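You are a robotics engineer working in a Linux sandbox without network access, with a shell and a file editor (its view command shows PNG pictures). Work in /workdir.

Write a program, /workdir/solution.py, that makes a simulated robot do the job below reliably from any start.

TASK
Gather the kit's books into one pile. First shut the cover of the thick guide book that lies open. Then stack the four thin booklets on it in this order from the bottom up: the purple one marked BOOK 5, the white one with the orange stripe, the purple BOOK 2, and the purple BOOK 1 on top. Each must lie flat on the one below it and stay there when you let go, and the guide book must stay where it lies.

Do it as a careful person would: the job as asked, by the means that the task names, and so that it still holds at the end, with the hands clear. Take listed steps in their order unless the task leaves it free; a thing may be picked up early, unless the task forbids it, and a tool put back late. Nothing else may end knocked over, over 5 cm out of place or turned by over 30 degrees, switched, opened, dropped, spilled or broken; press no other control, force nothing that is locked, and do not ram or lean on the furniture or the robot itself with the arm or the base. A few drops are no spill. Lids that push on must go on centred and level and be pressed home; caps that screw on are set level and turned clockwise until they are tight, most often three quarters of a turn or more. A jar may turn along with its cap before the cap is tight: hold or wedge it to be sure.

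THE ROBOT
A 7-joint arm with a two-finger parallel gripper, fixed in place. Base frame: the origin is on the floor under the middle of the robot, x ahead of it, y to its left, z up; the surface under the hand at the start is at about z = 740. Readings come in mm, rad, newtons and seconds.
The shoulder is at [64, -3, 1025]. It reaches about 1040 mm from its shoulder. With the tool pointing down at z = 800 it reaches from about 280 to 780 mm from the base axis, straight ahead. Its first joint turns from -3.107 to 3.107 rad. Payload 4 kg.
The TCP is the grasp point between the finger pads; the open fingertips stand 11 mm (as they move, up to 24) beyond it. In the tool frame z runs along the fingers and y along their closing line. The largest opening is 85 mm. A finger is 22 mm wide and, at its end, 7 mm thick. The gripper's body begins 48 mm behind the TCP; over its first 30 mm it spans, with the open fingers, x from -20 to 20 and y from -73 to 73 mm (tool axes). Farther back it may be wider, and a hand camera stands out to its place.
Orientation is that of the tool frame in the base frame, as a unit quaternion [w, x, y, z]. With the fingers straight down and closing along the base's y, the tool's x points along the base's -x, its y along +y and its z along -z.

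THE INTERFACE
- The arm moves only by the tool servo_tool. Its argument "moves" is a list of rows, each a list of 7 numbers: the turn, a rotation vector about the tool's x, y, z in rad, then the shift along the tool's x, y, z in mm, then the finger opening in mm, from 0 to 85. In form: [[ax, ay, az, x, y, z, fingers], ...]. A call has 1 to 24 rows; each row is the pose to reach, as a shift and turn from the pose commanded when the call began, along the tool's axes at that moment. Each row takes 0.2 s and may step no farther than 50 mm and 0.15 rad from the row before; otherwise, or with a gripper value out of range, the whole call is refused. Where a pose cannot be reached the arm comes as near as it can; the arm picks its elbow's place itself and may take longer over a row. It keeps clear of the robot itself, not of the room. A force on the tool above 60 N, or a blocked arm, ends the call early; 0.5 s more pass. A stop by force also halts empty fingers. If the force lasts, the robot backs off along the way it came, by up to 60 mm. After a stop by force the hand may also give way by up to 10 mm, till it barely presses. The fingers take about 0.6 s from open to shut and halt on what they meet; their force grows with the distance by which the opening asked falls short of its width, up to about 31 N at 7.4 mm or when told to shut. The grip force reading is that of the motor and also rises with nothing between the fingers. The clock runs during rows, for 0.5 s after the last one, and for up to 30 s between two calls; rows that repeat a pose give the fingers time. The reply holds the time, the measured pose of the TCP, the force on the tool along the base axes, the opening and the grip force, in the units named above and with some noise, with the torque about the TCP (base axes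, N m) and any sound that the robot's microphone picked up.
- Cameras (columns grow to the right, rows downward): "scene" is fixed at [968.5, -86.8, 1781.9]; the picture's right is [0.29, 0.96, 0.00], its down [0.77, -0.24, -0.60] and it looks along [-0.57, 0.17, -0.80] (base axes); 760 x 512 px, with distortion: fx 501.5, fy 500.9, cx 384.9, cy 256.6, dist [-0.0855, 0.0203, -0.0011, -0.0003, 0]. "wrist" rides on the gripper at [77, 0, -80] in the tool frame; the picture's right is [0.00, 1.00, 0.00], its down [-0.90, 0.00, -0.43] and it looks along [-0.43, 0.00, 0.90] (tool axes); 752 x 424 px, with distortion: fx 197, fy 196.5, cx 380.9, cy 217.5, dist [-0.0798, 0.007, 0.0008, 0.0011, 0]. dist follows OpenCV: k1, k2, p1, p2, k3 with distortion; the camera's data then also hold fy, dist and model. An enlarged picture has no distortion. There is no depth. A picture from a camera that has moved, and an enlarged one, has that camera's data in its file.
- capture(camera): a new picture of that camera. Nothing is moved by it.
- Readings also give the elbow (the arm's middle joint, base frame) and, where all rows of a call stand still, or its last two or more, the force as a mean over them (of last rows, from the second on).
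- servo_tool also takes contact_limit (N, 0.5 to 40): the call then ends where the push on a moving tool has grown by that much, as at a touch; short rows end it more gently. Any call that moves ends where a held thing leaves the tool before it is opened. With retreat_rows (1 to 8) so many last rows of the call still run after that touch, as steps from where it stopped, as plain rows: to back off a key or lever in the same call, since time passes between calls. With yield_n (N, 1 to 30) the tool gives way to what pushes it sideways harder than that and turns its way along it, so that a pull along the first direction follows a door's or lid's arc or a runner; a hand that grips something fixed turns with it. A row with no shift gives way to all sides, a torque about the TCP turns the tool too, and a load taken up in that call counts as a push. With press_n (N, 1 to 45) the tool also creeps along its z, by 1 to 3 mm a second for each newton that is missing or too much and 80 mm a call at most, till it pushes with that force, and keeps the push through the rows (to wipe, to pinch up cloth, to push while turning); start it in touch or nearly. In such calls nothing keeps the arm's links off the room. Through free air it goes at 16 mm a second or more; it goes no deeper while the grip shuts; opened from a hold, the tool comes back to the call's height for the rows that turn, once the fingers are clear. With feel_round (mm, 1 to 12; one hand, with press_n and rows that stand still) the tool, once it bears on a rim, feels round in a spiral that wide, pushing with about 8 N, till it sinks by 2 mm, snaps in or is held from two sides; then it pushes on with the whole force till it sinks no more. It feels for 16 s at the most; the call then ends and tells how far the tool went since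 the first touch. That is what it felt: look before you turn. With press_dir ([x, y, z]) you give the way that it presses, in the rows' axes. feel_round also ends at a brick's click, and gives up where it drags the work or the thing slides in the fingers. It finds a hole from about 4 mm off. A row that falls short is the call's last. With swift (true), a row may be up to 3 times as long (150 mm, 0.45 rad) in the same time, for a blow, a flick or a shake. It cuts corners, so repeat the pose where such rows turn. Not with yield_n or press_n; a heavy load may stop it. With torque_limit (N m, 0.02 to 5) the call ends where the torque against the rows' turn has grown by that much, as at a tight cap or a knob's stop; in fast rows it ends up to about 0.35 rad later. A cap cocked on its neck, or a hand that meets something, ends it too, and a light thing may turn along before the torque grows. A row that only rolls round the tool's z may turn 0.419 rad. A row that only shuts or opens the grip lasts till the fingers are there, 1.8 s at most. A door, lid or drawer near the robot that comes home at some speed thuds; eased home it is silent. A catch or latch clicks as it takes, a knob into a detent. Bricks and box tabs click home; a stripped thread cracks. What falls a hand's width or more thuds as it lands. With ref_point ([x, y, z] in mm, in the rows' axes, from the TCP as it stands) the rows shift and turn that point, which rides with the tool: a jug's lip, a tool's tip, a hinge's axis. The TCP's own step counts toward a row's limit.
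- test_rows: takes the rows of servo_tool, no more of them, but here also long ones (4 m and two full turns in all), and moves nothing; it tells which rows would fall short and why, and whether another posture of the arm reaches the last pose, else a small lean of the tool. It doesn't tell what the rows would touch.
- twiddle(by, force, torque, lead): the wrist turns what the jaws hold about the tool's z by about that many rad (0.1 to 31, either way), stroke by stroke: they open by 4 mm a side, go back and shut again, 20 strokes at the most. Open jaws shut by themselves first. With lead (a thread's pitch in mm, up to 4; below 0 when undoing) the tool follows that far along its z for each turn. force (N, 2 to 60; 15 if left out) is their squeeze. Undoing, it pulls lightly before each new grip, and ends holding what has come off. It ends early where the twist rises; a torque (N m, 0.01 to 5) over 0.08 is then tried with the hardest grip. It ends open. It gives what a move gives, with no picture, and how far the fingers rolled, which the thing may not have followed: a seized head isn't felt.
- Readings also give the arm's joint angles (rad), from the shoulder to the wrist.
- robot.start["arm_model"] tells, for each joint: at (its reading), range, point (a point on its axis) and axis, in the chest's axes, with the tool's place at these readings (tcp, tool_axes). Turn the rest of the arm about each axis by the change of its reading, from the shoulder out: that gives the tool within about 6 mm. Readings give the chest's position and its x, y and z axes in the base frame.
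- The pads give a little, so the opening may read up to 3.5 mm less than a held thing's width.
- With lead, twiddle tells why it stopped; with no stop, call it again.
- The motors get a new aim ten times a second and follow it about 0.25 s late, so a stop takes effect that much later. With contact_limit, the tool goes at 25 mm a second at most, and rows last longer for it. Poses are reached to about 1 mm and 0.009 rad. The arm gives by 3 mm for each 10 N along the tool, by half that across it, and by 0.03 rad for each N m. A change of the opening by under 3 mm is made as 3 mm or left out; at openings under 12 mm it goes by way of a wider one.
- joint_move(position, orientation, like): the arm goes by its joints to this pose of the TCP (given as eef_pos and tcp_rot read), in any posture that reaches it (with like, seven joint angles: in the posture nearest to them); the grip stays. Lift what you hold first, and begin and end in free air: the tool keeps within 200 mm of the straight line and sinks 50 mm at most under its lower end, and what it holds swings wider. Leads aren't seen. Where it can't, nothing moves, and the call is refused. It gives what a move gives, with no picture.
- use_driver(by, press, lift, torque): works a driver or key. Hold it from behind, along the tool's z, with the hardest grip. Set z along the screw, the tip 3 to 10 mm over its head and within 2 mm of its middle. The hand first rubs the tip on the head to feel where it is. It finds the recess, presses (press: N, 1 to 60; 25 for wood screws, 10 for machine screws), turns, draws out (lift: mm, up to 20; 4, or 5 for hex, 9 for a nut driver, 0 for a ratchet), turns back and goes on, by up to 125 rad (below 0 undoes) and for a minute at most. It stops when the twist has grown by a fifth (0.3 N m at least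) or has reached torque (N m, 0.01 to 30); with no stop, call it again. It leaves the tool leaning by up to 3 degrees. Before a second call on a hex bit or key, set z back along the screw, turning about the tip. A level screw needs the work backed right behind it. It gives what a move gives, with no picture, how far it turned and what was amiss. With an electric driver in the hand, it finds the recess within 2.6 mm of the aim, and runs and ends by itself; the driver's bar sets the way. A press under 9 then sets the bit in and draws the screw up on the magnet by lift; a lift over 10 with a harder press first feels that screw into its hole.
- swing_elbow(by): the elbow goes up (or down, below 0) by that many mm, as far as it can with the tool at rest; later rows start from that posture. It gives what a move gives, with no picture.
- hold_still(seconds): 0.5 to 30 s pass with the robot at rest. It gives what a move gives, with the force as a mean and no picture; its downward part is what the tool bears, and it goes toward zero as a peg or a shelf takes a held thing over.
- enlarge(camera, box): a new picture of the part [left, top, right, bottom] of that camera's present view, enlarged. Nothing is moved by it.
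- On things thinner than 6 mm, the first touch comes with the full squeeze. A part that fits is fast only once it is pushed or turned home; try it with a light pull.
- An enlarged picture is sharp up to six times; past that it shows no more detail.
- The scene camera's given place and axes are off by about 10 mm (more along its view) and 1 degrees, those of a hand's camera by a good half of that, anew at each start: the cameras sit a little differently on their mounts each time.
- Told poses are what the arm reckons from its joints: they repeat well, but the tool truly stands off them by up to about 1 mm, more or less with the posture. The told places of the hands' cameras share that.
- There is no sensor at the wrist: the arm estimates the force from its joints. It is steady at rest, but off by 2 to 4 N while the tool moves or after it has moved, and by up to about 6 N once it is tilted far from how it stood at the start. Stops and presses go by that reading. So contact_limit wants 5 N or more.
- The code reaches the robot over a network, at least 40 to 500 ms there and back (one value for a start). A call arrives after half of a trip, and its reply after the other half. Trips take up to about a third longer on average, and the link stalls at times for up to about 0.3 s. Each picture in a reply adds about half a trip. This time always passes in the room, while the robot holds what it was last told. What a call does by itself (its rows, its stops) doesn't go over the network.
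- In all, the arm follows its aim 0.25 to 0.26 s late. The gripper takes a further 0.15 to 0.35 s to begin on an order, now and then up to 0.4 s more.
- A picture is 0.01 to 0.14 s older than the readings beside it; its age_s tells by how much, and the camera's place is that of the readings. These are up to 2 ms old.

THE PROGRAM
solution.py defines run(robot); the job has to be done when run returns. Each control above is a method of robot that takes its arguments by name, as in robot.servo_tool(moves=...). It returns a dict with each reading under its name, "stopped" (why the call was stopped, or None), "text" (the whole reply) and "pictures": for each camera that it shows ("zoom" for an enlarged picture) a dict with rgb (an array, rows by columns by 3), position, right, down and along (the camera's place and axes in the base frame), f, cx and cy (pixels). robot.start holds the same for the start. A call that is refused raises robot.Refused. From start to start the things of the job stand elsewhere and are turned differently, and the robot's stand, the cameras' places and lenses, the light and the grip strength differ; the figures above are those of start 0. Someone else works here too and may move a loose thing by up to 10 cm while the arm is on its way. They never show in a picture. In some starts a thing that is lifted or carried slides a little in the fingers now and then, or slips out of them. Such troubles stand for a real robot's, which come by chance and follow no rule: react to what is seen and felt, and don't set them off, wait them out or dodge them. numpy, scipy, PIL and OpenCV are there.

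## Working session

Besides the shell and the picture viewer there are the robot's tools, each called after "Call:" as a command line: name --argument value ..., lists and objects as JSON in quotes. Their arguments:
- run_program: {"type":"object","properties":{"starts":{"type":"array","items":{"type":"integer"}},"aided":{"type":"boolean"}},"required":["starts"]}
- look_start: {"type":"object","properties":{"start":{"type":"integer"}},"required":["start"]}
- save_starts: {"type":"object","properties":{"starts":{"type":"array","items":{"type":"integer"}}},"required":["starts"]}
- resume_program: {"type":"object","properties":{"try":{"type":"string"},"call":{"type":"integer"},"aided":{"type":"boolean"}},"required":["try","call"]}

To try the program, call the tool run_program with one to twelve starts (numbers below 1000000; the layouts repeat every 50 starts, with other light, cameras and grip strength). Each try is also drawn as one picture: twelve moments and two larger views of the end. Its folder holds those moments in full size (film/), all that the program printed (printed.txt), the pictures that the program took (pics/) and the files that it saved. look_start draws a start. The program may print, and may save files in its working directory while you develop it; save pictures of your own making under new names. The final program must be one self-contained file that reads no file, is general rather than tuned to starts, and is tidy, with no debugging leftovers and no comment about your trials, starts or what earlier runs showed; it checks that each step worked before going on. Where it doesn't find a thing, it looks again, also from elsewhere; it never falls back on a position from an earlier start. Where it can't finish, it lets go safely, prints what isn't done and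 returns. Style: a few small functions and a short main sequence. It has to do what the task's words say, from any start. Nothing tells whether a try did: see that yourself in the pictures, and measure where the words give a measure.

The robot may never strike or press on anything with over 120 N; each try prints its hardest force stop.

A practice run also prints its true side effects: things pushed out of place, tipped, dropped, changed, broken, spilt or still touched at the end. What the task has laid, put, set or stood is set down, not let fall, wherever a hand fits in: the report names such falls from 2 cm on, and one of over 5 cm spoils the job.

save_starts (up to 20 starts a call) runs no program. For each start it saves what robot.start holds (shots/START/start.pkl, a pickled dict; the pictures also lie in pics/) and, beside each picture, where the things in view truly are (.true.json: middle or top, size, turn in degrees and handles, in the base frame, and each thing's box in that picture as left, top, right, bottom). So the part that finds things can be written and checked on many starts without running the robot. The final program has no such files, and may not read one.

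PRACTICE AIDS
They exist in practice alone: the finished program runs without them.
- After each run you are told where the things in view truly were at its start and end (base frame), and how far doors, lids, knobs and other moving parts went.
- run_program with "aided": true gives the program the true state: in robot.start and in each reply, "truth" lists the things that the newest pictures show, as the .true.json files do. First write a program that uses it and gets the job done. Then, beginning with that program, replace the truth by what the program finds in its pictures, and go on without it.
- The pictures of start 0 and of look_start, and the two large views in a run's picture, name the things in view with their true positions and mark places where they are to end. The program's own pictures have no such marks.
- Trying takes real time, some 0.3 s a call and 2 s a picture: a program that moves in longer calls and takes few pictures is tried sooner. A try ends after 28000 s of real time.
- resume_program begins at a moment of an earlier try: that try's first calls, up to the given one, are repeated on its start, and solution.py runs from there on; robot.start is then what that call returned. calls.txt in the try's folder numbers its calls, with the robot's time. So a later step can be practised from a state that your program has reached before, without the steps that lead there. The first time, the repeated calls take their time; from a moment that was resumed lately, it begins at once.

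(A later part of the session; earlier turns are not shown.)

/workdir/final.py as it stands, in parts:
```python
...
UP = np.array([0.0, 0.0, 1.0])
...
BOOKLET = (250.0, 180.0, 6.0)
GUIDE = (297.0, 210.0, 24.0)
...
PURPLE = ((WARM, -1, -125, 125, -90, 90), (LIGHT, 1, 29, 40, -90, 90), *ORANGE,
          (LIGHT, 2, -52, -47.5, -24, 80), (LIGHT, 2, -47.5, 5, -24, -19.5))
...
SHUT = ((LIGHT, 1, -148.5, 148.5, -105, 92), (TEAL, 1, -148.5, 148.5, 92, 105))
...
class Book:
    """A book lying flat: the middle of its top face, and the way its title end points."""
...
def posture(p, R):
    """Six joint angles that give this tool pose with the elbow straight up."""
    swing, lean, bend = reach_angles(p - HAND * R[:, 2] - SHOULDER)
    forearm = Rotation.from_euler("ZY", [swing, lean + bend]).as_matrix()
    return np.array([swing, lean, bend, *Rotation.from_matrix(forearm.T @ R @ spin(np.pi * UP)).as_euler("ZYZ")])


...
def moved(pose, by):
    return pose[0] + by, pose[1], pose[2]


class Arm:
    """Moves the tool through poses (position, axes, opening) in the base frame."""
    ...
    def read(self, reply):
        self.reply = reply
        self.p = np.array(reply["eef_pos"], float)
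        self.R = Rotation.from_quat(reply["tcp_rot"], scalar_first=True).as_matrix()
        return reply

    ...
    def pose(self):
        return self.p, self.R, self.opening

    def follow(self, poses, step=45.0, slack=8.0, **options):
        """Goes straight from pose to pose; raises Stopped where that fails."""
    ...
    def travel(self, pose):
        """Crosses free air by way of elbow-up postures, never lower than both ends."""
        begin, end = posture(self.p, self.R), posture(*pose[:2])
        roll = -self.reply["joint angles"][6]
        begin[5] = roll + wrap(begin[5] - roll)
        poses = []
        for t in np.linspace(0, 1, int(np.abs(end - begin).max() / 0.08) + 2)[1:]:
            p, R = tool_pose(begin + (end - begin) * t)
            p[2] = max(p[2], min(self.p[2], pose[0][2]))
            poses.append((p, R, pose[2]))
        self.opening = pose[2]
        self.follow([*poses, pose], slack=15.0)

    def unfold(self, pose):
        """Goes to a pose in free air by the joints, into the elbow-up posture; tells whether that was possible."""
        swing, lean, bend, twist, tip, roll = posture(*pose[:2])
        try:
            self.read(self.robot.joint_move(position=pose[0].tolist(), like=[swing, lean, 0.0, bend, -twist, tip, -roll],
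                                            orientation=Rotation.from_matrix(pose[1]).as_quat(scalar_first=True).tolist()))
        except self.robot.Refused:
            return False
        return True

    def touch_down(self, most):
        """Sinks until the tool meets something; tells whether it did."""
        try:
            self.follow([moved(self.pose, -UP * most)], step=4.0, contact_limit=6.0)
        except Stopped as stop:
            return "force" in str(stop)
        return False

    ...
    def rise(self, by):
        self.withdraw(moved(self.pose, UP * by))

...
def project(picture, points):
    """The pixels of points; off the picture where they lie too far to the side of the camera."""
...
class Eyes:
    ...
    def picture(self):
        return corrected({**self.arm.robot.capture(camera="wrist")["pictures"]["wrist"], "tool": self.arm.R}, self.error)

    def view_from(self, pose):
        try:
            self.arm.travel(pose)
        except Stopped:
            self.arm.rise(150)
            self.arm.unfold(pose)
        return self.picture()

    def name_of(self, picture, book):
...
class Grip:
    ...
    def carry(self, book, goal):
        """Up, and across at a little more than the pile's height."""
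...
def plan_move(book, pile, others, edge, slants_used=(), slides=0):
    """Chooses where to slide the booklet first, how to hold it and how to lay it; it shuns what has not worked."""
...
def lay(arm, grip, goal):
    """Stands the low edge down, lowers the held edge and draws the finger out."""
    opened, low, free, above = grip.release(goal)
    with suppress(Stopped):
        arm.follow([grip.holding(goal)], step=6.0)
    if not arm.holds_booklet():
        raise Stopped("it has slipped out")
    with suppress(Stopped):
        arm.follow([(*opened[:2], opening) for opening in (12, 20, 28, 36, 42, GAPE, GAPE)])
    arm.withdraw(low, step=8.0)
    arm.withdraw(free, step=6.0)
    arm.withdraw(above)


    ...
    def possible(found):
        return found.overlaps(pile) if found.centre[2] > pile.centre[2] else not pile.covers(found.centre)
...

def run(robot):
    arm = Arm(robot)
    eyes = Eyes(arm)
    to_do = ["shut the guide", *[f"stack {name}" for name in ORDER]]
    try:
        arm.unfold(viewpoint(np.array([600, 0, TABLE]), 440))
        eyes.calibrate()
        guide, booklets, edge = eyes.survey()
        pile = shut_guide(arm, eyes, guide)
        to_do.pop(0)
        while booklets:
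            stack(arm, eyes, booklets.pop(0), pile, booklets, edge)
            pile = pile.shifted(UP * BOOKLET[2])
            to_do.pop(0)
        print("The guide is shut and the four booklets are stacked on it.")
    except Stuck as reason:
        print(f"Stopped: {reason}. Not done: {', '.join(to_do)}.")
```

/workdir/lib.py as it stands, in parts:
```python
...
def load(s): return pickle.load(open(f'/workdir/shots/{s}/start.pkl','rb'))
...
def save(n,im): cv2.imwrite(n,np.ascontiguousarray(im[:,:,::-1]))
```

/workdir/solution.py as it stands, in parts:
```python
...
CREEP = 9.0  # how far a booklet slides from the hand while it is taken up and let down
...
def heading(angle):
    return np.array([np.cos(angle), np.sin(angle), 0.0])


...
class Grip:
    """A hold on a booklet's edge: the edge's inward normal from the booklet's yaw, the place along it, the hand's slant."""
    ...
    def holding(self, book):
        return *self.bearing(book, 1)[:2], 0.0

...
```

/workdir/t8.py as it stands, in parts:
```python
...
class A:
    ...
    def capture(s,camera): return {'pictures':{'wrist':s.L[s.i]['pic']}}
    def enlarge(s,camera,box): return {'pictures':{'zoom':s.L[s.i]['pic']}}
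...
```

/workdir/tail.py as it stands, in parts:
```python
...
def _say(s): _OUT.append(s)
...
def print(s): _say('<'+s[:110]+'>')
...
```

```bash
cd /workdir && python - <<'EOF'
s=open('final.py').read()
s=s.replace('''        """Crosses free air by way of elbow-up postures, never lower than both ends."""''','''        """Crosses free air by way of elbow-up postures, never lower than both ends; failing that, by the joints."""''')
s=s.replace('''        self.follow([*poses, pose], slack=15.0)
''','''        try:
            self.follow([*poses, pose], slack=15.0)
        except Stopped:
            self.rise(120)
            self.unfold(moved(pose, UP * 100))
            self.follow([pose], slack=15.0)
''')
a=s.index("    def unfold(self"); b=s.index("    def touch_down(self")
s=s[:a]+'''    def unfold(self, pose):
        """Goes to a pose in free air by the joints, into the elbow-up posture, if that is possible."""
        swing, lean, bend, twist, tip, roll = posture(*pose[:2])
        with suppress(self.robot.Refused):
            self.read(self.robot.joint_move(position=pose[0].tolist(), like=[swing, lean, 0.0, bend, -twist, tip, -roll],
                                            orientation=Rotation.from_matrix(pose[1]).as_quat(scalar_first=True).tolist()))

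'''+s[b:]
s=s.replace('''        try:
            self.arm.travel(pose)
        except Stopped:
            self.arm.rise(150)
            self.arm.unfold(pose)
        return self.picture()''','''        with suppress(Stopped):
            self.arm.travel(pose)
        return self.picture()''')
open('final.py','w').write(s)
t=open('tail.py').read()
t=t.replace("_J=[]\n","_J=[]\n_uf=Arm.unfold\ndef _u(s,p):\n    a=s.reply; _uf(s,p); _say('UNFOLD'+'x'*(a is s.reply))\nArm.unfold=_u\n")
open('tail.py','w').write(t)
EOF
cat final.py tail.py > solution.py; python -c "import solution"; diff final_v2.py final.py; grep -n "" runs/043_start59/calls.txt | sed -n 38,52p
```

```text
220c220
<         """Crosses free air by way of elbow-up postures, never lower than both ends."""
---
>         """Crosses free air by way of elbow-up postures, never lower than both ends; failing that, by the joints."""
230c230,235
<         self.follow([*poses, pose], slack=15.0)
---
>         try:
>             self.follow([*poses, pose], slack=15.0)
>         except Stopped:
>             self.rise(120)
>             self.unfold(moved(pose, UP * 100))
>             self.follow([pose], slack=15.0)
233c238
<         """Goes to a pose in free air by the joints, into the elbow-up posture; tells whether that was possible."""
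---
>         """Goes to a pose in free air by the joints, into the elbow-up posture, if that is possible."""
235c240
<         try:
---
>         with suppress(self.robot.Refused):
238,240d242
<         except self.robot.Refused:
<             return False
<         return True
444c446
<         try:
---
>         with suppress(Stopped):
446,448d447
<         except Stopped:
<             self.arm.rise(150)
<             self.arm.unfold(pose)
38:38 116.2 s servo_tool
39:39 117.3 s servo_tool
40:40 119.1 s servo_tool
41:41 119.3 s capture
42:42 121.5 s servo_tool
43:43 123.0 s servo_tool
44:44 125.8 s servo_tool
45:45 126.0 s capture
46:46 127.7 s enlarge
47:47 134.4 s servo_tool
48:48 135.6 s servo_tool
49:49 137.1 s servo_tool
50:50 142.6 s servo_tool
51:51 145.1 s servo_tool
52:52 145.2 s capture
```

Call:
run_program --starts '[59,109,159,114,164,131]'

```text
start 59: the program ran to its end; ended at 416 s after 173 calls; force stops 0; side effects: none; picture: runs/044_start59/film.png
truly, at the start (base frame, mm): guide book cover middle [500.0, -530.0, 772.0], turned to 175.0 degrees (shut 0.0, open 175.0); plan booklet middle [478.0, -14.0, 743.0], turned 179.0 degrees; assembly guide book middle [500.0, -320.0, 751.0], turned 90.0 degrees; plan booklet middle [490.0, 240.0, 743.0], turned -90.0 degrees; plan booklet middle [490.0, 430.0, 743.0], turned -90.0 degrees; plan booklet middle [490.0, 620.0, 743.0], turned -90.0 degrees
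truly, at the end (base frame, mm): guide book cover middle [500.0, -320.0, 763.0], turned to -0.0 degrees (shut 0.0, open 175.0); assembly guide book middle [500.0, -320.0, 751.0], turned 90.0 degrees; plan booklet middle [514.0, -317.0, 773.0], turned -88.0 degrees; plan booklet middle [500.0, -321.0, 778.0], turned -90.0 degrees; plan booklet middle [500.0, -322.0, 784.0], turned -90.0 degrees; finished parts tray middle [720.0, -190.0, 754.0], turned -90.0 degrees; sponge middle [715.0, -35.0, 756.0]
truly, parts that move: guide book cover turns from 0 (shut) to 175 (open) degrees: 175 at the start, -0 to 175 on the way, -0 at the end; plate cleaner spray trigger turns from 0 (shut) to 20 (open) degrees: -0 at the start, -0 to -0 on the way, -0 at the end; inner tension plunger slides from 0 (shut) to 2 (open) mm: 0 at the start, 0 to 0 on the way, 0 at the end; parts scale tare button slides from 0 (shut) to 2 (open) mm: -0 at the start, -0 to -0 on the way, -0 at the end
UNFOLD n7 edge 381.6 err[ 2  0 -4] [-2 0 0] [2 0 0] 
5: [0 0 0] slide -53 10 [0 0 1] lift a91 s-35 t-90 [2 -24 0^] NUDGE -2 14 0 <BOOK 5: it has been moved> [12 28 0^] NUDGE -14 -14 0 [-15 -14 0^] 
t: [0 0 0] slide -28 -350 [2 200 0] slide -2 -200 [0 2 0] lift a0 s35 t0 [22 4 2^] 
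2: [0 0 0] slide -28 -540 [3 16 -2] lift a0 s48 t2 [8 -0 0^] 
1: [0 0 0] slide -28 -730 [2 16 0] lift a0 s48 t0 [8 -2 0^] <The guide is shut and the four booklets are stacked on it.> t413 elbow 1015 j3 2.1

start 109: the program ran to its end; ended at 376 s after 155 calls; force stops 0; side effects: none; picture: runs/044_start109/film.png
truly, at the start (base frame, mm): guide book cover middle [500.0, -530.0, 772.0], turned to 175.0 degrees (shut 0.0, open 175.0); plan booklet middle [478.0, -14.0, 743.0], turned 179.0 degrees; assembly guide book middle [500.0, -320.0, 751.0], turned 90.0 degrees; plan booklet middle [490.0, 240.0, 743.0], turned -90.0 degrees; plan booklet middle [490.0, 430.0, 743.0], turned -90.0 degrees; plan booklet middle [490.0, 620.0, 743.0], turned -90.0 degrees; large steel nut middle [691.0, 248.0, 747.0], turned -76.0 degrees; short steel rod middle [666.0, 125.0, 745.0], turned -55.0 degrees; large steel nut middle [683.0, 287.0, 747.0], turned -36.0 degrees; large steel nut middle [677.0, 305.0, 747.0], turned -53.0 degrees; large steel nut middle [699.0, 300.0, 747.0], turned -43.0 degrees; yellow nut tray middle [705.0, 275.0, 751.0], turned -90.0 degrees; short steel rod middle [687.0, 111.0, 745.0], turned 162.0 degrees; large steel nut middle [718.0, 274.0, 747.0], turned -72.0 degrees; large steel nut middle [734.0, 299.0, 747.0], turned -38.0 degrees; clamp thumb screw middle [800.0, 128.0, 798.0], turned -90.0 degrees
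truly, at the end (base frame, mm): guide book cover middle [500.0, -320.0, 763.0], turned to -0.0 degrees (shut 0.0, open 175.0); plan booklet middle [499.0, -329.0, 767.0], turned 90.0 degrees; assembly guide book middle [500.0, -320.0, 751.0], turned 90.0 degrees; plan booklet middle [499.0, -320.0, 773.0], turned -90.0 degrees; plan booklet middle [496.0, -321.0, 778.0], turned -91.0 degrees; plan booklet middle [504.0, -317.0, 784.0], turned -88.0 degrees; finished parts tray middle [720.0, -190.0, 754.0], turned -90.0 degrees; plate cleaner spray trigger middle [850.0, -240.0, 920.0], turned to -0.0 degrees (shut 0.0, open 20.0); sponge middle [715.0, -35.0, 756.0]
truly, parts that move: guide book cover turns from 0 (shut) to 175 (open) degrees: 175 at the start, -0 to 175 on the way, -0 at the end; plate cleaner spray trigger turns from 0 (shut) to 20 (open) degrees: -0 at the start, -0 to -0 on the way, -0 at the end; parts scale tare button slides from 0 (shut) to 2 (open) mm: -0 at the start, -0 to -0 on the way, -0 at the end
UNFOLD n7 edge 380.0 err[  2   5 -11] [0 2 0] [2 0 0] 
5: [0 -2 -1] slide -53 20 [2 0 1] lift a91 s-35 t-90 [-2 -18 0^] 
t: [0 0 0] slide -29 -340 <white booklet: it has been moved> [25 -30 0] slide -54 -310 [2 2 0] lift a0 s48 t0 [3 0 0^] 
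2: [0 0 0] slide -29 -530 [-2 2 0] lift a0 s48 t0 [3 -2 -1^] 
1: [2 0 0] slide -30 -730 [-2 48 -1] lift a0 s48 t1 [12 3 2^] <The guide is shut and the four booklets are stacked on it.> t374 elbow 1019 j3 2.1

start 159: the program ran to its end; ended at 484 s after 213 calls; force stops 0; side effects: offcut was pushed out of place; tool tray was pushed out of place; blue tube was pushed out of place; guide book was pushed out of place; picture: runs/044_start159/film.png
truly, at the start (base frame, mm): guide book cover middle [500.0, -530.0, 772.0], turned to 175.0 degrees (shut 0.0, open 175.0); plan booklet middle [478.0, -14.0, 743.0], turned 179.0 degrees; assembly guide book middle [500.0, -320.0, 751.0], turned 90.0 degrees; plan booklet middle [490.0, 240.0, 743.0], turned -90.0 degrees; plan booklet middle [490.0, 430.0, 743.0], turned -90.0 degrees; plan booklet middle [490.0, 620.0, 743.0], turned -90.0 degrees
truly, at the end (base frame, mm): guide book cover middle [394.0, -556.0, 763.0], turned to -0.0 degrees (shut 0.0, open 175.0); plan booklet middle [515.0, -338.0, 743.0], turned 165.0 degrees; assembly guide book middle [394.0, -556.0, 751.0], turned 59.0 degrees; plan booklet middle [506.0, -320.0, 749.0], turned -90.0 degrees; plan booklet middle [494.0, -321.0, 754.0], turned -90.0 degrees; plan booklet middle [507.0, -318.0, 760.0], turned -89.0 degrees; finished parts tray middle [722.0, -191.0, 754.0], turned -89.0 degrees; plate cleaner spray trigger middle [850.0, -240.0, 920.0], turned to -0.0 degrees (shut 0.0, open 20.0); sponge middle [715.0, -35.0, 756.0]
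truly, parts that move: guide book cover turns from 0 (shut) to 175 (open) degrees: 175 at the start, -0 to 175 on the way, -0 at the end; plate cleaner spray trigger turns from 0 (shut) to 20 (open) degrees: -0 at the start, -0 to -0 on the way, -0 at the end; parts scale tare button slides from 0 (shut) to 2 (open) mm: -0 at the start, -0 to -0 on the way, -0 at the end
UNFOLD n7 edge 379.7 err[-6  7 10] [-2 0 0] [2 0 0] 
5: [-2 0 0] slide -52 20 [0 -3 0] lift a91 s-35 t-90 UNFOLD [86 -20 43^] NUDGE -86 11 -43 [-26 3 -4^] NUDGE -60 8 -39 [-66 16 9^] NUDGE 6 -8 41 [-4 -8 8^] NUDGE 10 0 34 [5 -2 5^] NUDGE 5 2 29 [-5 0 7^] NUDGE 10 2 23 <BOOK 5: it has been moved> [-2 0 0^] NUDGE 12 2 23 [14 2 5^] 
t: [0 0 0] slide -29 -350 [2 8 10] lift a0 s35 t-10 [14 -6 0^] 
2: [0 -2 0] slide -30 -530 [2 4 -0] lift a0 s48 t0 [0 -2 -2^] 
1: [0 0 0] slide -30 -730 [-2 6 2] lift a0 s35 t-2 [12 0 -1^] <The guide is shut and the four booklets are stacked on it.> t483 elbow 1024 j3 1.8

start 114: the program ran to its end; ended at 357 s after 149 calls; force stops 0; side effects: none; picture: runs/044_start114/film.png
truly, at the start (base frame, mm): guide book cover middle [500.0, -480.0, 772.0], turned to 175.0 degrees (shut 0.0, open 175.0); plan booklet middle [529.0, 1.0, 743.0], turned -178.0 degrees; assembly guide book middle [500.0, -270.0, 751.0], turned 90.0 degrees; plan booklet middle [490.0, 290.0, 743.0], turned -90.0 degrees; plan booklet middle [490.0, 480.0, 743.0], turned -90.0 degrees; plan booklet middle [490.0, 670.0, 743.0], turned -90.0 degrees
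truly, at the end (base frame, mm): guide book cover middle [500.0, -270.0, 763.0], turned to -0.0 degrees (shut 0.0, open 175.0); plan booklet middle [500.0, -262.0, 767.0], turned 90.0 degrees; assembly guide book middle [500.0, -270.0, 751.0], turned 90.0 degrees; plan booklet middle [500.0, -271.0, 773.0], turned -90.0 degrees; plan booklet middle [497.0, -270.0, 778.0], turned -90.0 degrees; plan booklet middle [494.0, -270.0, 784.0], turned -90.0 degrees; finished parts tray middle [720.0, -140.0, 754.0], turned -90.0 degrees; plate cleaner spray trigger middle [850.0, -190.0, 920.0], turned to -0.0 degrees (shut 0.0, open 20.0); sponge middle [715.0, 15.0, 756.0]
truly, parts that move: guide book cover turns from 0 (shut) to 175 (open) degrees: 175 at the start, -0 to 175 on the way, -0 at the end; plate cleaner spray trigger turns from 0 (shut) to 20 (open) degrees: -0 at the start, -0 to -0 on the way, -0 at the end; foot block jaw slides from 0 (shut) to 3 (open) mm: 3 at the start, 3 to 3 on the way, 3 at the end; parts scale tare button slides from 0 (shut) to 2 (open) mm: -0 at the start, -0 to -0 on the way, -0 at the end
UNFOLD ? n7 edge 379.9 err[2 3 0] [-2 0 0] [2 0 0] 
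5: [0 -2 0] slide -104 50 [0 0 -3] lift a0 s-48 t-88 [-2 0 0^] 
t: [0 0 0] slide -29 -350 [4 6 0] lift a0 s48 t0 [8 0 0^] 
2: [2 0 0] slide -30 -540 [5 25 0] lift a-28 s48 t0 [5 2 0^] 
1: [0 0 0] slide -30 -730 [0 10 -2] lift a-28 s48 t2 [2 0 0^] <The guide is shut and the four booklets are stacked on it.> t356 elbow 1068 j3 1.2

start 164: the program ran to its end; ended at 355 s after 149 calls; force stops 0; side effects: none; picture: runs/044_start164/film.png
truly, at the start (base frame, mm): guide book cover middle [500.0, -480.0, 772.0], turned to 175.0 degrees (shut 0.0, open 175.0); plan booklet middle [529.0, 1.0, 743.0], turned -178.0 degrees; assembly guide book middle [500.0, -270.0, 751.0], turned 90.0 degrees; plan booklet middle [490.0, 290.0, 743.0], turned -90.0 degrees; plan booklet middle [490.0, 480.0, 743.0], turned -90.0 degrees; plan booklet middle [490.0, 670.0, 743.0], turned -90.0 degrees
truly, at the end (base frame, mm): guide book cover middle [500.0, -270.0, 763.0], turned to -0.0 degrees (shut 0.0, open 175.0); plan booklet middle [500.0, -270.0, 767.0], turned 90.0 degrees; assembly guide book middle [500.0, -270.0, 751.0], turned 90.0 degrees; plan booklet middle [501.0, -273.0, 773.0], turned -90.0 degrees; plan booklet middle [502.0, -272.0, 778.0], turned -90.0 degrees; plan booklet middle [500.0, -269.0, 784.0], turned -90.0 degrees; finished parts tray middle [720.0, -140.0, 754.0], turned -90.0 degrees; plate cleaner spray trigger middle [850.0, -190.0, 920.0], turned to -0.0 degrees (shut 0.0, open 20.0); sponge middle [715.0, 15.0, 756.0]
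truly, parts that move: guide book cover turns from 0 (shut) to 175 (open) degrees: 175 at the start, -0 to 175 on the way, -0 at the end; plate cleaner spray trigger turns from 0 (shut) to 20 (open) degrees: -0 at the start, -0 to -0 on the way, -0 at the end; foot block jaw slides from 0 (shut) to 3 (open) mm: 3 at the start, 3 to 3 on the way, 3 at the end; parts scale tare button slides from 0 (shut) to 2 (open) mm: -0 at the start, -0 to -0 on the way, -0 at the end
UNFOLD ? n7 edge 381.0 err[ 9  1 -7] [0 -2 0] [0 -2 0] 
5: [0 -2 0] slide -104 50 [0 0 0] lift a0 s-48 t-92 [0 -7 0^] 
t: [0 0 0] slide -29 -350 [0 2 0] lift a0 s48 t0 [8 -3 0^] 
2: [2 -2 0] slide -31 -540 [0 0 -0] lift a0 s48 t0 [10 -2 0^] 
1: [2 0 0] slide -31 -730 [-4 -2 0] lift a0 s48 t0 [8 2 0^] <The guide is shut and the four booklets are stacked on it.> t353 elbow 1062 j3 1.4

start 131: the program ran to its end; ended at 386 s after 166 calls; force stops 0; side effects: none; picture: runs/044_start131/film.png
truly, at the start (base frame, mm): guide book cover middle [228.0, -240.0, 772.0], turned to 175.0 degrees (shut 0.0, open 175.0); plan booklet middle [445.0, 21.0, 743.0], turned -79.0 degrees; assembly guide book middle [433.0, -283.0, 751.0], turned -12.0 degrees; plan booklet middle [448.0, 269.0, 743.0], turned 88.0 degrees; plan booklet middle [440.0, 480.0, 743.0], turned -90.0 degrees; plan booklet middle [440.0, 670.0, 743.0], turned -90.0 degrees
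truly, at the end (base frame, mm): guide book cover middle [433.0, -283.0, 763.0], turned to -0.0 degrees (shut 0.0, open 175.0); plan booklet middle [436.0, -285.0, 767.0], turned 169.0 degrees; assembly guide book middle [433.0, -283.0, 751.0], turned -12.0 degrees; plan booklet middle [437.0, -280.0, 773.0], turned -10.0 degrees; plan booklet middle [432.0, -280.0, 778.0], turned 168.0 degrees; plan booklet middle [433.0, -279.0, 784.0], turned 168.0 degrees; finished parts tray middle [670.0, -140.0, 754.0], turned -90.0 degrees; sponge middle [665.0, 15.0, 756.0]
truly, parts that move: guide book cover turns from 0 (shut) to 175 (open) degrees: 175 at the start, -0 to 175 on the way, -0 at the end; plate cleaner spray trigger turns from 0 (shut) to 20 (open) degrees: -0 at the start, -0 to -0 on the way, -0 at the end; parts scale tare button slides from 0 (shut) to 2 (open) mm: -0 at the start, -0 to -0 on the way, -0 at the end; dryer dial turns from -45 (shut) to 45 (open) degrees: -45 at the start, -45 to -45 on the way, -45 at the end
UNFOLD ? n7 edge 333.4 err[  5   2 -13] [0 0 0] [-2 0 0] 
5: [0 -5 0] NUDGE -33 -0 -11 [-30 0 -6] NUDGE -3 -0 -5 [-2 0 -2] slide -0 40 [0 -4 2] lift a28 s-48 t-106 [2 -12 0^] 
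t: [0 0 0] slide -37 -160 [0 4 15] lift a28 s-48 t-114 [4 -5 2^] 
2: [0 -2 0] slide -28 -360 [0 0 -8] lift a0 s-35 t-94 [-0 -2 -1^] 
1: [0 0 0] slide -28 -550 [2 0 2] lift a0 s-48 t-103 [-2 -5 -0^] <The guide is shut and the four booklets are stacked on it.> t384 elbow 1044 j3 2.2
```

```bash
cd /workdir && python - <<'EOF'
import pickle,numpy as np
from final import *
np.set_printoptions(suppress=True,linewidth=200)
J=pickle.load(open('runs/044_start159/joints.pkl','rb'))
k=[i for i,j in enumerate(J) if j[0].startswith('travel<take')]
for i in range(k[0]-1,k[0]+17):
    j=J[i]; print(i,j[0][:18].ljust(18),round(j[1]),np.round(j[2]).astype(int),np.round(j[4],1),np.round(posture(j[2],j[3]),1),np.round(j[5]).astype(int),np.round(j[8]).astype(int),round(j[7]),(j[6] or '')[:60])
EOF
```

```text
27 travel<view_from   123 [363   5 988] [ 1.3 -0.2  1.1  2.2  0.3  0.9 -0.4] [ 0.  -0.1  2.1  0.   0.9 -0. ] [  47  -96 1434] [1 1 0] 85 
28 travel<take        131 [295  21 887] [ 3.1 -0.9  1.8  2.4  1.   1.7  0.3] [ 0.8  0.4  2.3 -0.7  1.  -0.9] [ 388  -14 1288] [ 0 -1  2] 85 
29 travel<take        132 [296  21 886] [ 3.1 -1.1  1.6  2.4  1.   1.9  0.1] [ 0.9  0.4  2.3 -0.7  1.  -0.9] [ 430  -18 1225] [ 1 -1  2] 85 
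30 withdraw<rise      134 [ 296   21 1006] [ 2.8 -0.6  1.5  2.2  0.8  1.8  0.7] [ 0.9  0.1  2.2 -0.6  1.4 -1.2] [ 283  -67 1376] [2 0 2] 85 
31 _u<travel          139 [323 102 978] [ 1.4  0.3 -0.   2.4  1.   1.3  1.9] [ 1.4  0.3  2.4 -1.   1.2 -1.9] [  94  134 1422] [2 3 3] 85 
32 travel<take        140 [322 102 877] [ 1.4  0.7 -0.   2.5  1.1  1.   1.5] [ 1.4  0.7  2.5 -1.1  1.  -1.5] [ 115  266 1346] [3 3 3] 85 
33 take<lift_over     141 [322 102 788] [1.4 1.  0.  2.4 1.3 0.9 1.2] [ 1.4  1.   2.4 -1.3  0.9 -1.2] [ 122  357 1239] [2 2 3] 85 
34 take<lift_over     143 [364  72 757] [1.3 1.2 0.1 2.5 1.6 0.9 1. ] [ 1.2  1.2  2.5 -1.6  1.  -1. ] [ 172  370 1191] [2 3 1] 85 
35 take<lift_over     146 [352  90 797] [1.4 1.2 0.1 2.3 1.2 1.1 1.4] [ 1.4  1.2  2.3 -1.3  1.2 -1.3] [ 113  393 1165] [4 1 0] 48 
36 take<lift_over     148 [351  90 797] [1.5 1.2 0.1 2.3 1.2 1.1 1.4] [ 1.4  1.2  2.3 -1.3  1.2 -1.3] [ 112  395 1161] [3 2 1] 6 
37 lift_over<g        152 [ 588 -237  842] [0.1 1.5 0.4 0.5 0.7 1.9 2.8] [ 0.   1.5  0.5 -1.   2.  -2.7] [ 479   34 1048] [-1  2  3] 6 
38 lay<lift_over      154 [ 588 -239  822] [0.1 1.6 0.4 0.5 0.7 1.9 2.8] [ 0.   1.6  0.4 -1.   2.  -2.7] [ 480   29 1024] [1 2 7] 6 
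39 lay<lift_over      156 [ 586 -240  817] [0.1 1.6 0.4 0.5 0.7 1.9 2.8] [-0.   1.5  0.5 -1.   2.  -2.7] [ 480   26 1029] [ 0 -4  2] 48 
40 withdraw<lay       157 [ 581 -238  806] [0.1 1.3 0.3 0.8 0.6 1.6 2.5] [-0.   1.3  0.8 -0.8  1.7 -2.4] [ 469   27 1121] [ 1 -2  2] 48 
41 withdraw<lay       159 [ 581 -197  805] [0.1 1.3 0.3 0.8 0.5 1.7 2.4] [ 0.   1.3  0.8 -0.8  1.7 -2.3] [ 466   48 1124] [-2 -3  1] 48 
42 withdraw<lay       161 [ 580 -198  906] [0.1 1.2 0.3 0.8 0.6 1.7 2.5] [ 0.   1.2  0.8 -0.8  1.8 -2.4] [ 445   51 1187] [-1 -3  2] 48 
43 travel<view_from   166 [ 476 -268  955] [-0.   0.6  0.7  1.5 -0.2  1.2  0.9] [-0.5  0.5  1.5 -0.2  1.2 -0.5] [ 295  -18 1373] [-1 -1  0] 85 
44 travel<view_from   168 [ 449 -277  988] [ 0.   0.4  0.9  1.7 -0.4  1.   0.4] [-0.6  0.3  1.7 -0.   1.   0. ] [ 234   -8 1408] [1 1 1] 85 
```

View /workdir/runs/044_start159/film.png

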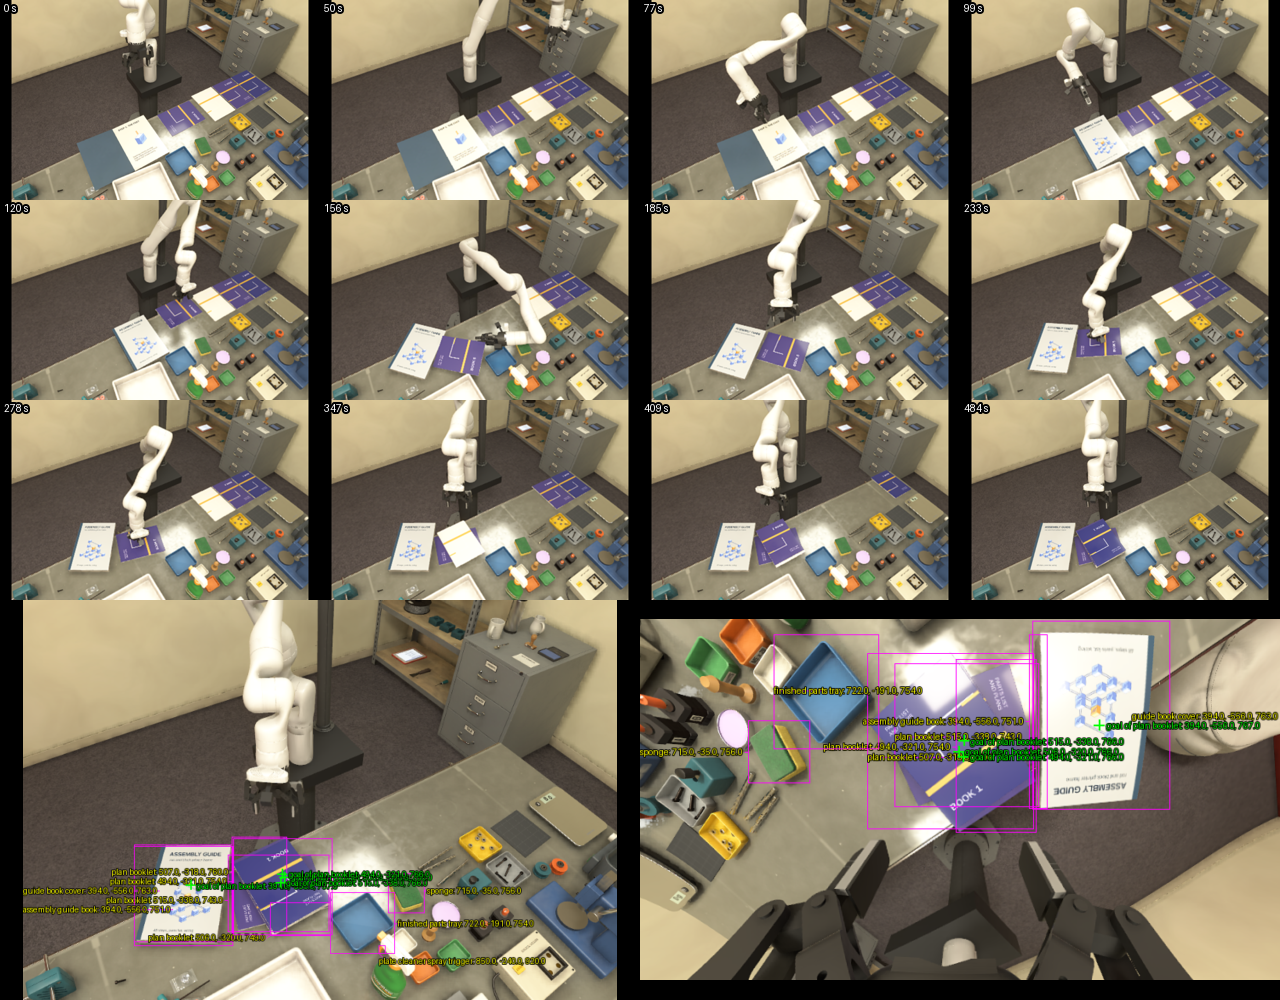

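```bash
cd /workdir && awk '$2>140 && $2<155' runs/044_start159/calls.txt; python - <<'EOF'
import pickle,numpy as np
L,Z=pickle.load(open('runs/044_start159/log.pkl','rb'))
F=[l['found'] for l in L if 'found' in l]
for f in F[:5]: print(f['name'],f['centre'].round(1),round(f['yaw'],4))
s=open('final.py').read()
s+='''

def run(robot):
    from PIL import Image
    arm=Arm(robot); arm.opening=0.
    pile=Book('guide',GUIDE,SHUT,np.array(%s),%f)
    book=Book('BOOK 5',BOOKLET,PURPLE,np.array(%s),%f)
    m,sh,grip,goal=plan_move(book,pile,[],379.7)
    print(m,sh,grip)
    ims=[]
    def shot():
        p=robot.capture(camera='scene')['pictures']['scene']
        c=project(p,np.array([470,-170,770.])).astype(int)
        ims.append(robot.enlarge(camera='scene',box=[int(c[0]-110),int(c[1]-80),int(c[0]+110),int(c[1]+80)])['pictures']['zoom']['rgb'])
    shot()
    for w in grip.carry(book,goal)[:5]:
        arm.follow([w],step=30.); shot(); print(arm.reply['width'],arm.reply['wrist_force'],arm.reply['wrist_torque'])
    ims=[cv2.resize(i,(440,320)) for i in ims]
    Image.fromarray(np.vstack([np.hstack(ims[:3]),np.hstack(ims[3:])])).save('carry_steps.png')
'''%(F[1]['centre'].tolist(),F[1]['yaw'],F[3]['centre'].tolist(),F[3]['yaw'])
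s=s.replace("def run(robot):\n    from PIL","def run(robot):\n    from PIL",1).replace("pile=Book('guide',GUIDE,SHUT,np.array(","pile=Book('guide',GUIDE,SHUT,np.array(")
open('solution.py','w').write(s)
EOF
```

```text
51 140.1 s servo_tool
52 141.1 s servo_tool
53 141.2 s capture
54 143.2 s servo_tool
55 146.0 s servo_tool
56 147.7 s servo_tool
57 152.5 s servo_tool
58 153.9 s servo_tool
guide [ 498.5 -321.4  762. ] -3.1416
guide [ 500.  -321.4  762. ] -3.1416
BOOK 5 [477.  -14.4 746. ] 1.5708
BOOK 5 [424.7   2.6 746. ] 1.5708
BOOK 5 [ 586.5 -332.4  770. ] 0.7592
```

```bash
cd /workdir && sed -i 's/, 762.0\])/, 764.0])/' solution.py && tail -18 solution.py | head -6
```

```text
def run(robot):
    from PIL import Image
    arm=Arm(robot); arm.opening=0.
    pile=Book('guide',GUIDE,SHUT,np.array([500.0, -321.39162850125973, 764.0]),-3.141593)
    book=Book('BOOK 5',BOOKLET,PURPLE,np.array([424.74999999999994, 2.6083714987402686, 746.0]),1.570796)
```

Call:
resume_program --try "044_start159" --call 56

```text
start 159: the program crashed; ended at 150 s after 3 calls; force stops 0; side effects: booklet is still touched; picture: runs/045_start159/film.png
truly, at the start (base frame, mm): guide book cover middle [500.0, -530.0, 772.0], turned to 175.0 degrees (shut 0.0, open 175.0); plan booklet middle [478.0, -14.0, 743.0], turned 179.0 degrees; assembly guide book middle [500.0, -320.0, 751.0], turned 90.0 degrees; plan booklet middle [490.0, 240.0, 743.0], turned -90.0 degrees; plan booklet middle [490.0, 430.0, 743.0], turned -90.0 degrees; plan booklet middle [490.0, 620.0, 743.0], turned -90.0 degrees
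truly, at the end (base frame, mm): guide book cover middle [500.0, -320.0, 763.0], turned to -0.0 degrees (shut 0.0, open 175.0); plan booklet middle [457.0, -11.0, 774.0], turned -173.0 degrees; assembly guide book middle [500.0, -320.0, 751.0], turned 90.0 degrees; plan booklet middle [490.0, 240.0, 743.0], turned -90.0 degrees; plan booklet middle [490.0, 430.0, 743.0], turned -90.0 degrees; plan booklet middle [490.0, 620.0, 743.0], turned -90.0 degrees; short steel rod middle [666.0, 125.0, 745.0], turned -55.0 degrees; short steel rod middle [687.0, 111.0, 745.0], turned 162.0 degrees; sponge middle [715.0, -35.0, 756.0]; large steel nut middle [691.0, 248.0, 747.0], turned -76.0 degrees; short steel rod middle [735.0, 133.0, 745.0], turned -5.0 degrees; large steel nut middle [683.0, 287.0, 747.0], turned -36.0 degrees; large steel nut middle [677.0, 305.0, 747.0], turned -53.0 degrees; yellow nut tray middle [705.0, 275.0, 751.0], turned -90.0 degrees; large steel nut middle [699.0, 300.0, 747.0], turned -43.0 degrees; large steel nut middle [718.0, 274.0, 747.0], turned -72.0 degrees
truly, parts that move: guide book cover turns from 0 (shut) to 175 (open) degrees: 175 at the start, -0 to 175 on the way, -0 at the end; plate cleaner spray trigger turns from 0 (shut) to 20 (open) degrees: -0 at the start, -0 to -0 on the way, -0 at the end
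2.9970010203347517 [-5.0e-02  2.5e+02  0.0e+00] Grip(side=-1.5707963267948966, along=np.float64(0.0), slant=np.float64(-0.08726646259971647))
Traceback (most recent call last):
  File "solution.py", line 848, in run
    arm.follow([w],step=30.); shot(); print(arm.reply['width'],arm.reply['wrist_force'],arm.reply['wrist_torque'])
    ~~~~~~~~~~^^^^^^^^^^^^^^
  File "solution.py", line 217, in follow
    raise Stopped(reply["stopped"] or "the arm fell short")
<run_path>.Stopped: the arm fell short
```

```bash
cd /workdir && python - <<'EOF'
s=open('solution.py').read()
s=s.replace("""    m,sh,grip,goal=plan_move(book,pile,[],379.7)
    print(m,sh,grip)
""","""    grip=Grip(-np.pi/2,91.,np.radians(-35)); goal=replace(book,centre=pile.centre+UP*6-heading(-np.pi/2)*CREEP,yaw=0.)
    print(grip.holding(book)[0],arm.p)
""")
s=s.replace("print(arm.reply['width'],arm.reply['wrist_force'],arm.reply['wrist_torque'])","print(arm.reply['width'],arm.reply['wrist_force'],arm.reply['wrist_torque'],[(t['centre'],t.get('yaw')) for t in arm.reply.get('truth',[]) if t['name']=='plan booklet' and t['centre'][1]<150])")
open('solution.py','w').write(s)
EOF
```

```text
(no output)
```

Call:
resume_program --try "044_start159" --call 56 --aided true

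```text
start 159: the program ran to its end; ended at 157 s after 17 calls; force stops 0; side effects: booklet is still touched; picture: runs/046_start159/film.png
truly, at the start (base frame, mm): guide book cover middle [500.0, -530.0, 772.0], turned to 175.0 degrees (shut 0.0, open 175.0); plan booklet middle [478.0, -14.0, 743.0], turned 179.0 degrees; assembly guide book middle [500.0, -320.0, 751.0], turned 90.0 degrees; plan booklet middle [490.0, 240.0, 743.0], turned -90.0 degrees; plan booklet middle [490.0, 430.0, 743.0], turned -90.0 degrees; plan booklet middle [490.0, 620.0, 743.0], turned -90.0 degrees
truly, at the end (base frame, mm): guide book cover middle [500.0, -320.0, 763.0], turned to -0.0 degrees (shut 0.0, open 175.0); plan booklet middle [480.0, -227.0, 810.0], turned 119.0 degrees; assembly guide book middle [500.0, -320.0, 751.0], turned 90.0 degrees; plan booklet middle [490.0, 240.0, 743.0], turned -90.0 degrees; plan booklet middle [490.0, 430.0, 743.0], turned -90.0 degrees; plan booklet middle [490.0, 620.0, 743.0], turned -90.0 degrees; sponge middle [715.0, -35.0, 756.0]; finished parts tray middle [720.0, -190.0, 754.0], turned -90.0 degrees; short steel rod middle [666.0, 125.0, 745.0], turned -55.0 degrees; short steel rod middle [687.0, 111.0, 745.0], turned 162.0 degrees; long screw tray middle [825.0, -140.0, 750.0], turned -86.0 degrees; short steel rod middle [735.0, 133.0, 745.0], turned -5.0 degrees; felt glue dauber middle [845.0, -60.0, 774.0], turned -90.0 degrees; bed glue tin middle [825.0, 20.0, 747.0], turned -90.0 degrees; clamp thumb screw middle [800.0, 128.0, 798.0], turned -90.0 degrees; plate cleaner spray trigger middle [850.0, -240.0, 920.0], turned to -0.0 degrees (shut 0.0, open 20.0)
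truly, parts that move: guide book cover turns from 0 (shut) to 175 (open) degrees: 175 at the start, -0 to 175 on the way, -0 at the end; plate cleaner spray trigger turns from 0 (shut) to 20 (open) degrees: -0 at the start, -0 to -0 on the way, -0 at the end
[351.32122593  89.44429674 796.30567993] [351.1  89.6 796.9]
5.5 [2.7, 3.1, -1.2] [-0.2, 0.04, -0.77] [([445.0, -2.0, 808.0], 179.0)]
5.5 [1.3, 2.1, 0.2] [0.16, 0.07, -0.42] [([457.0, -59.0, 810.0], 164.0)]
5.5 [2.4, 0.3, 1.2] [0.32, 0.04, -0.3] [([465.0, -116.0, 812.0], 149.0)]
5.5 [1.2, -0.1, 1.1] [0.42, -0.03, -0.21] [([473.0, -172.0, 809.0], 134.0)]
5.5 [0.0, -1.5, 2.8] [0.67, -0.33, 0.02] [([480.0, -227.0, 809.0], 119.0)]
```

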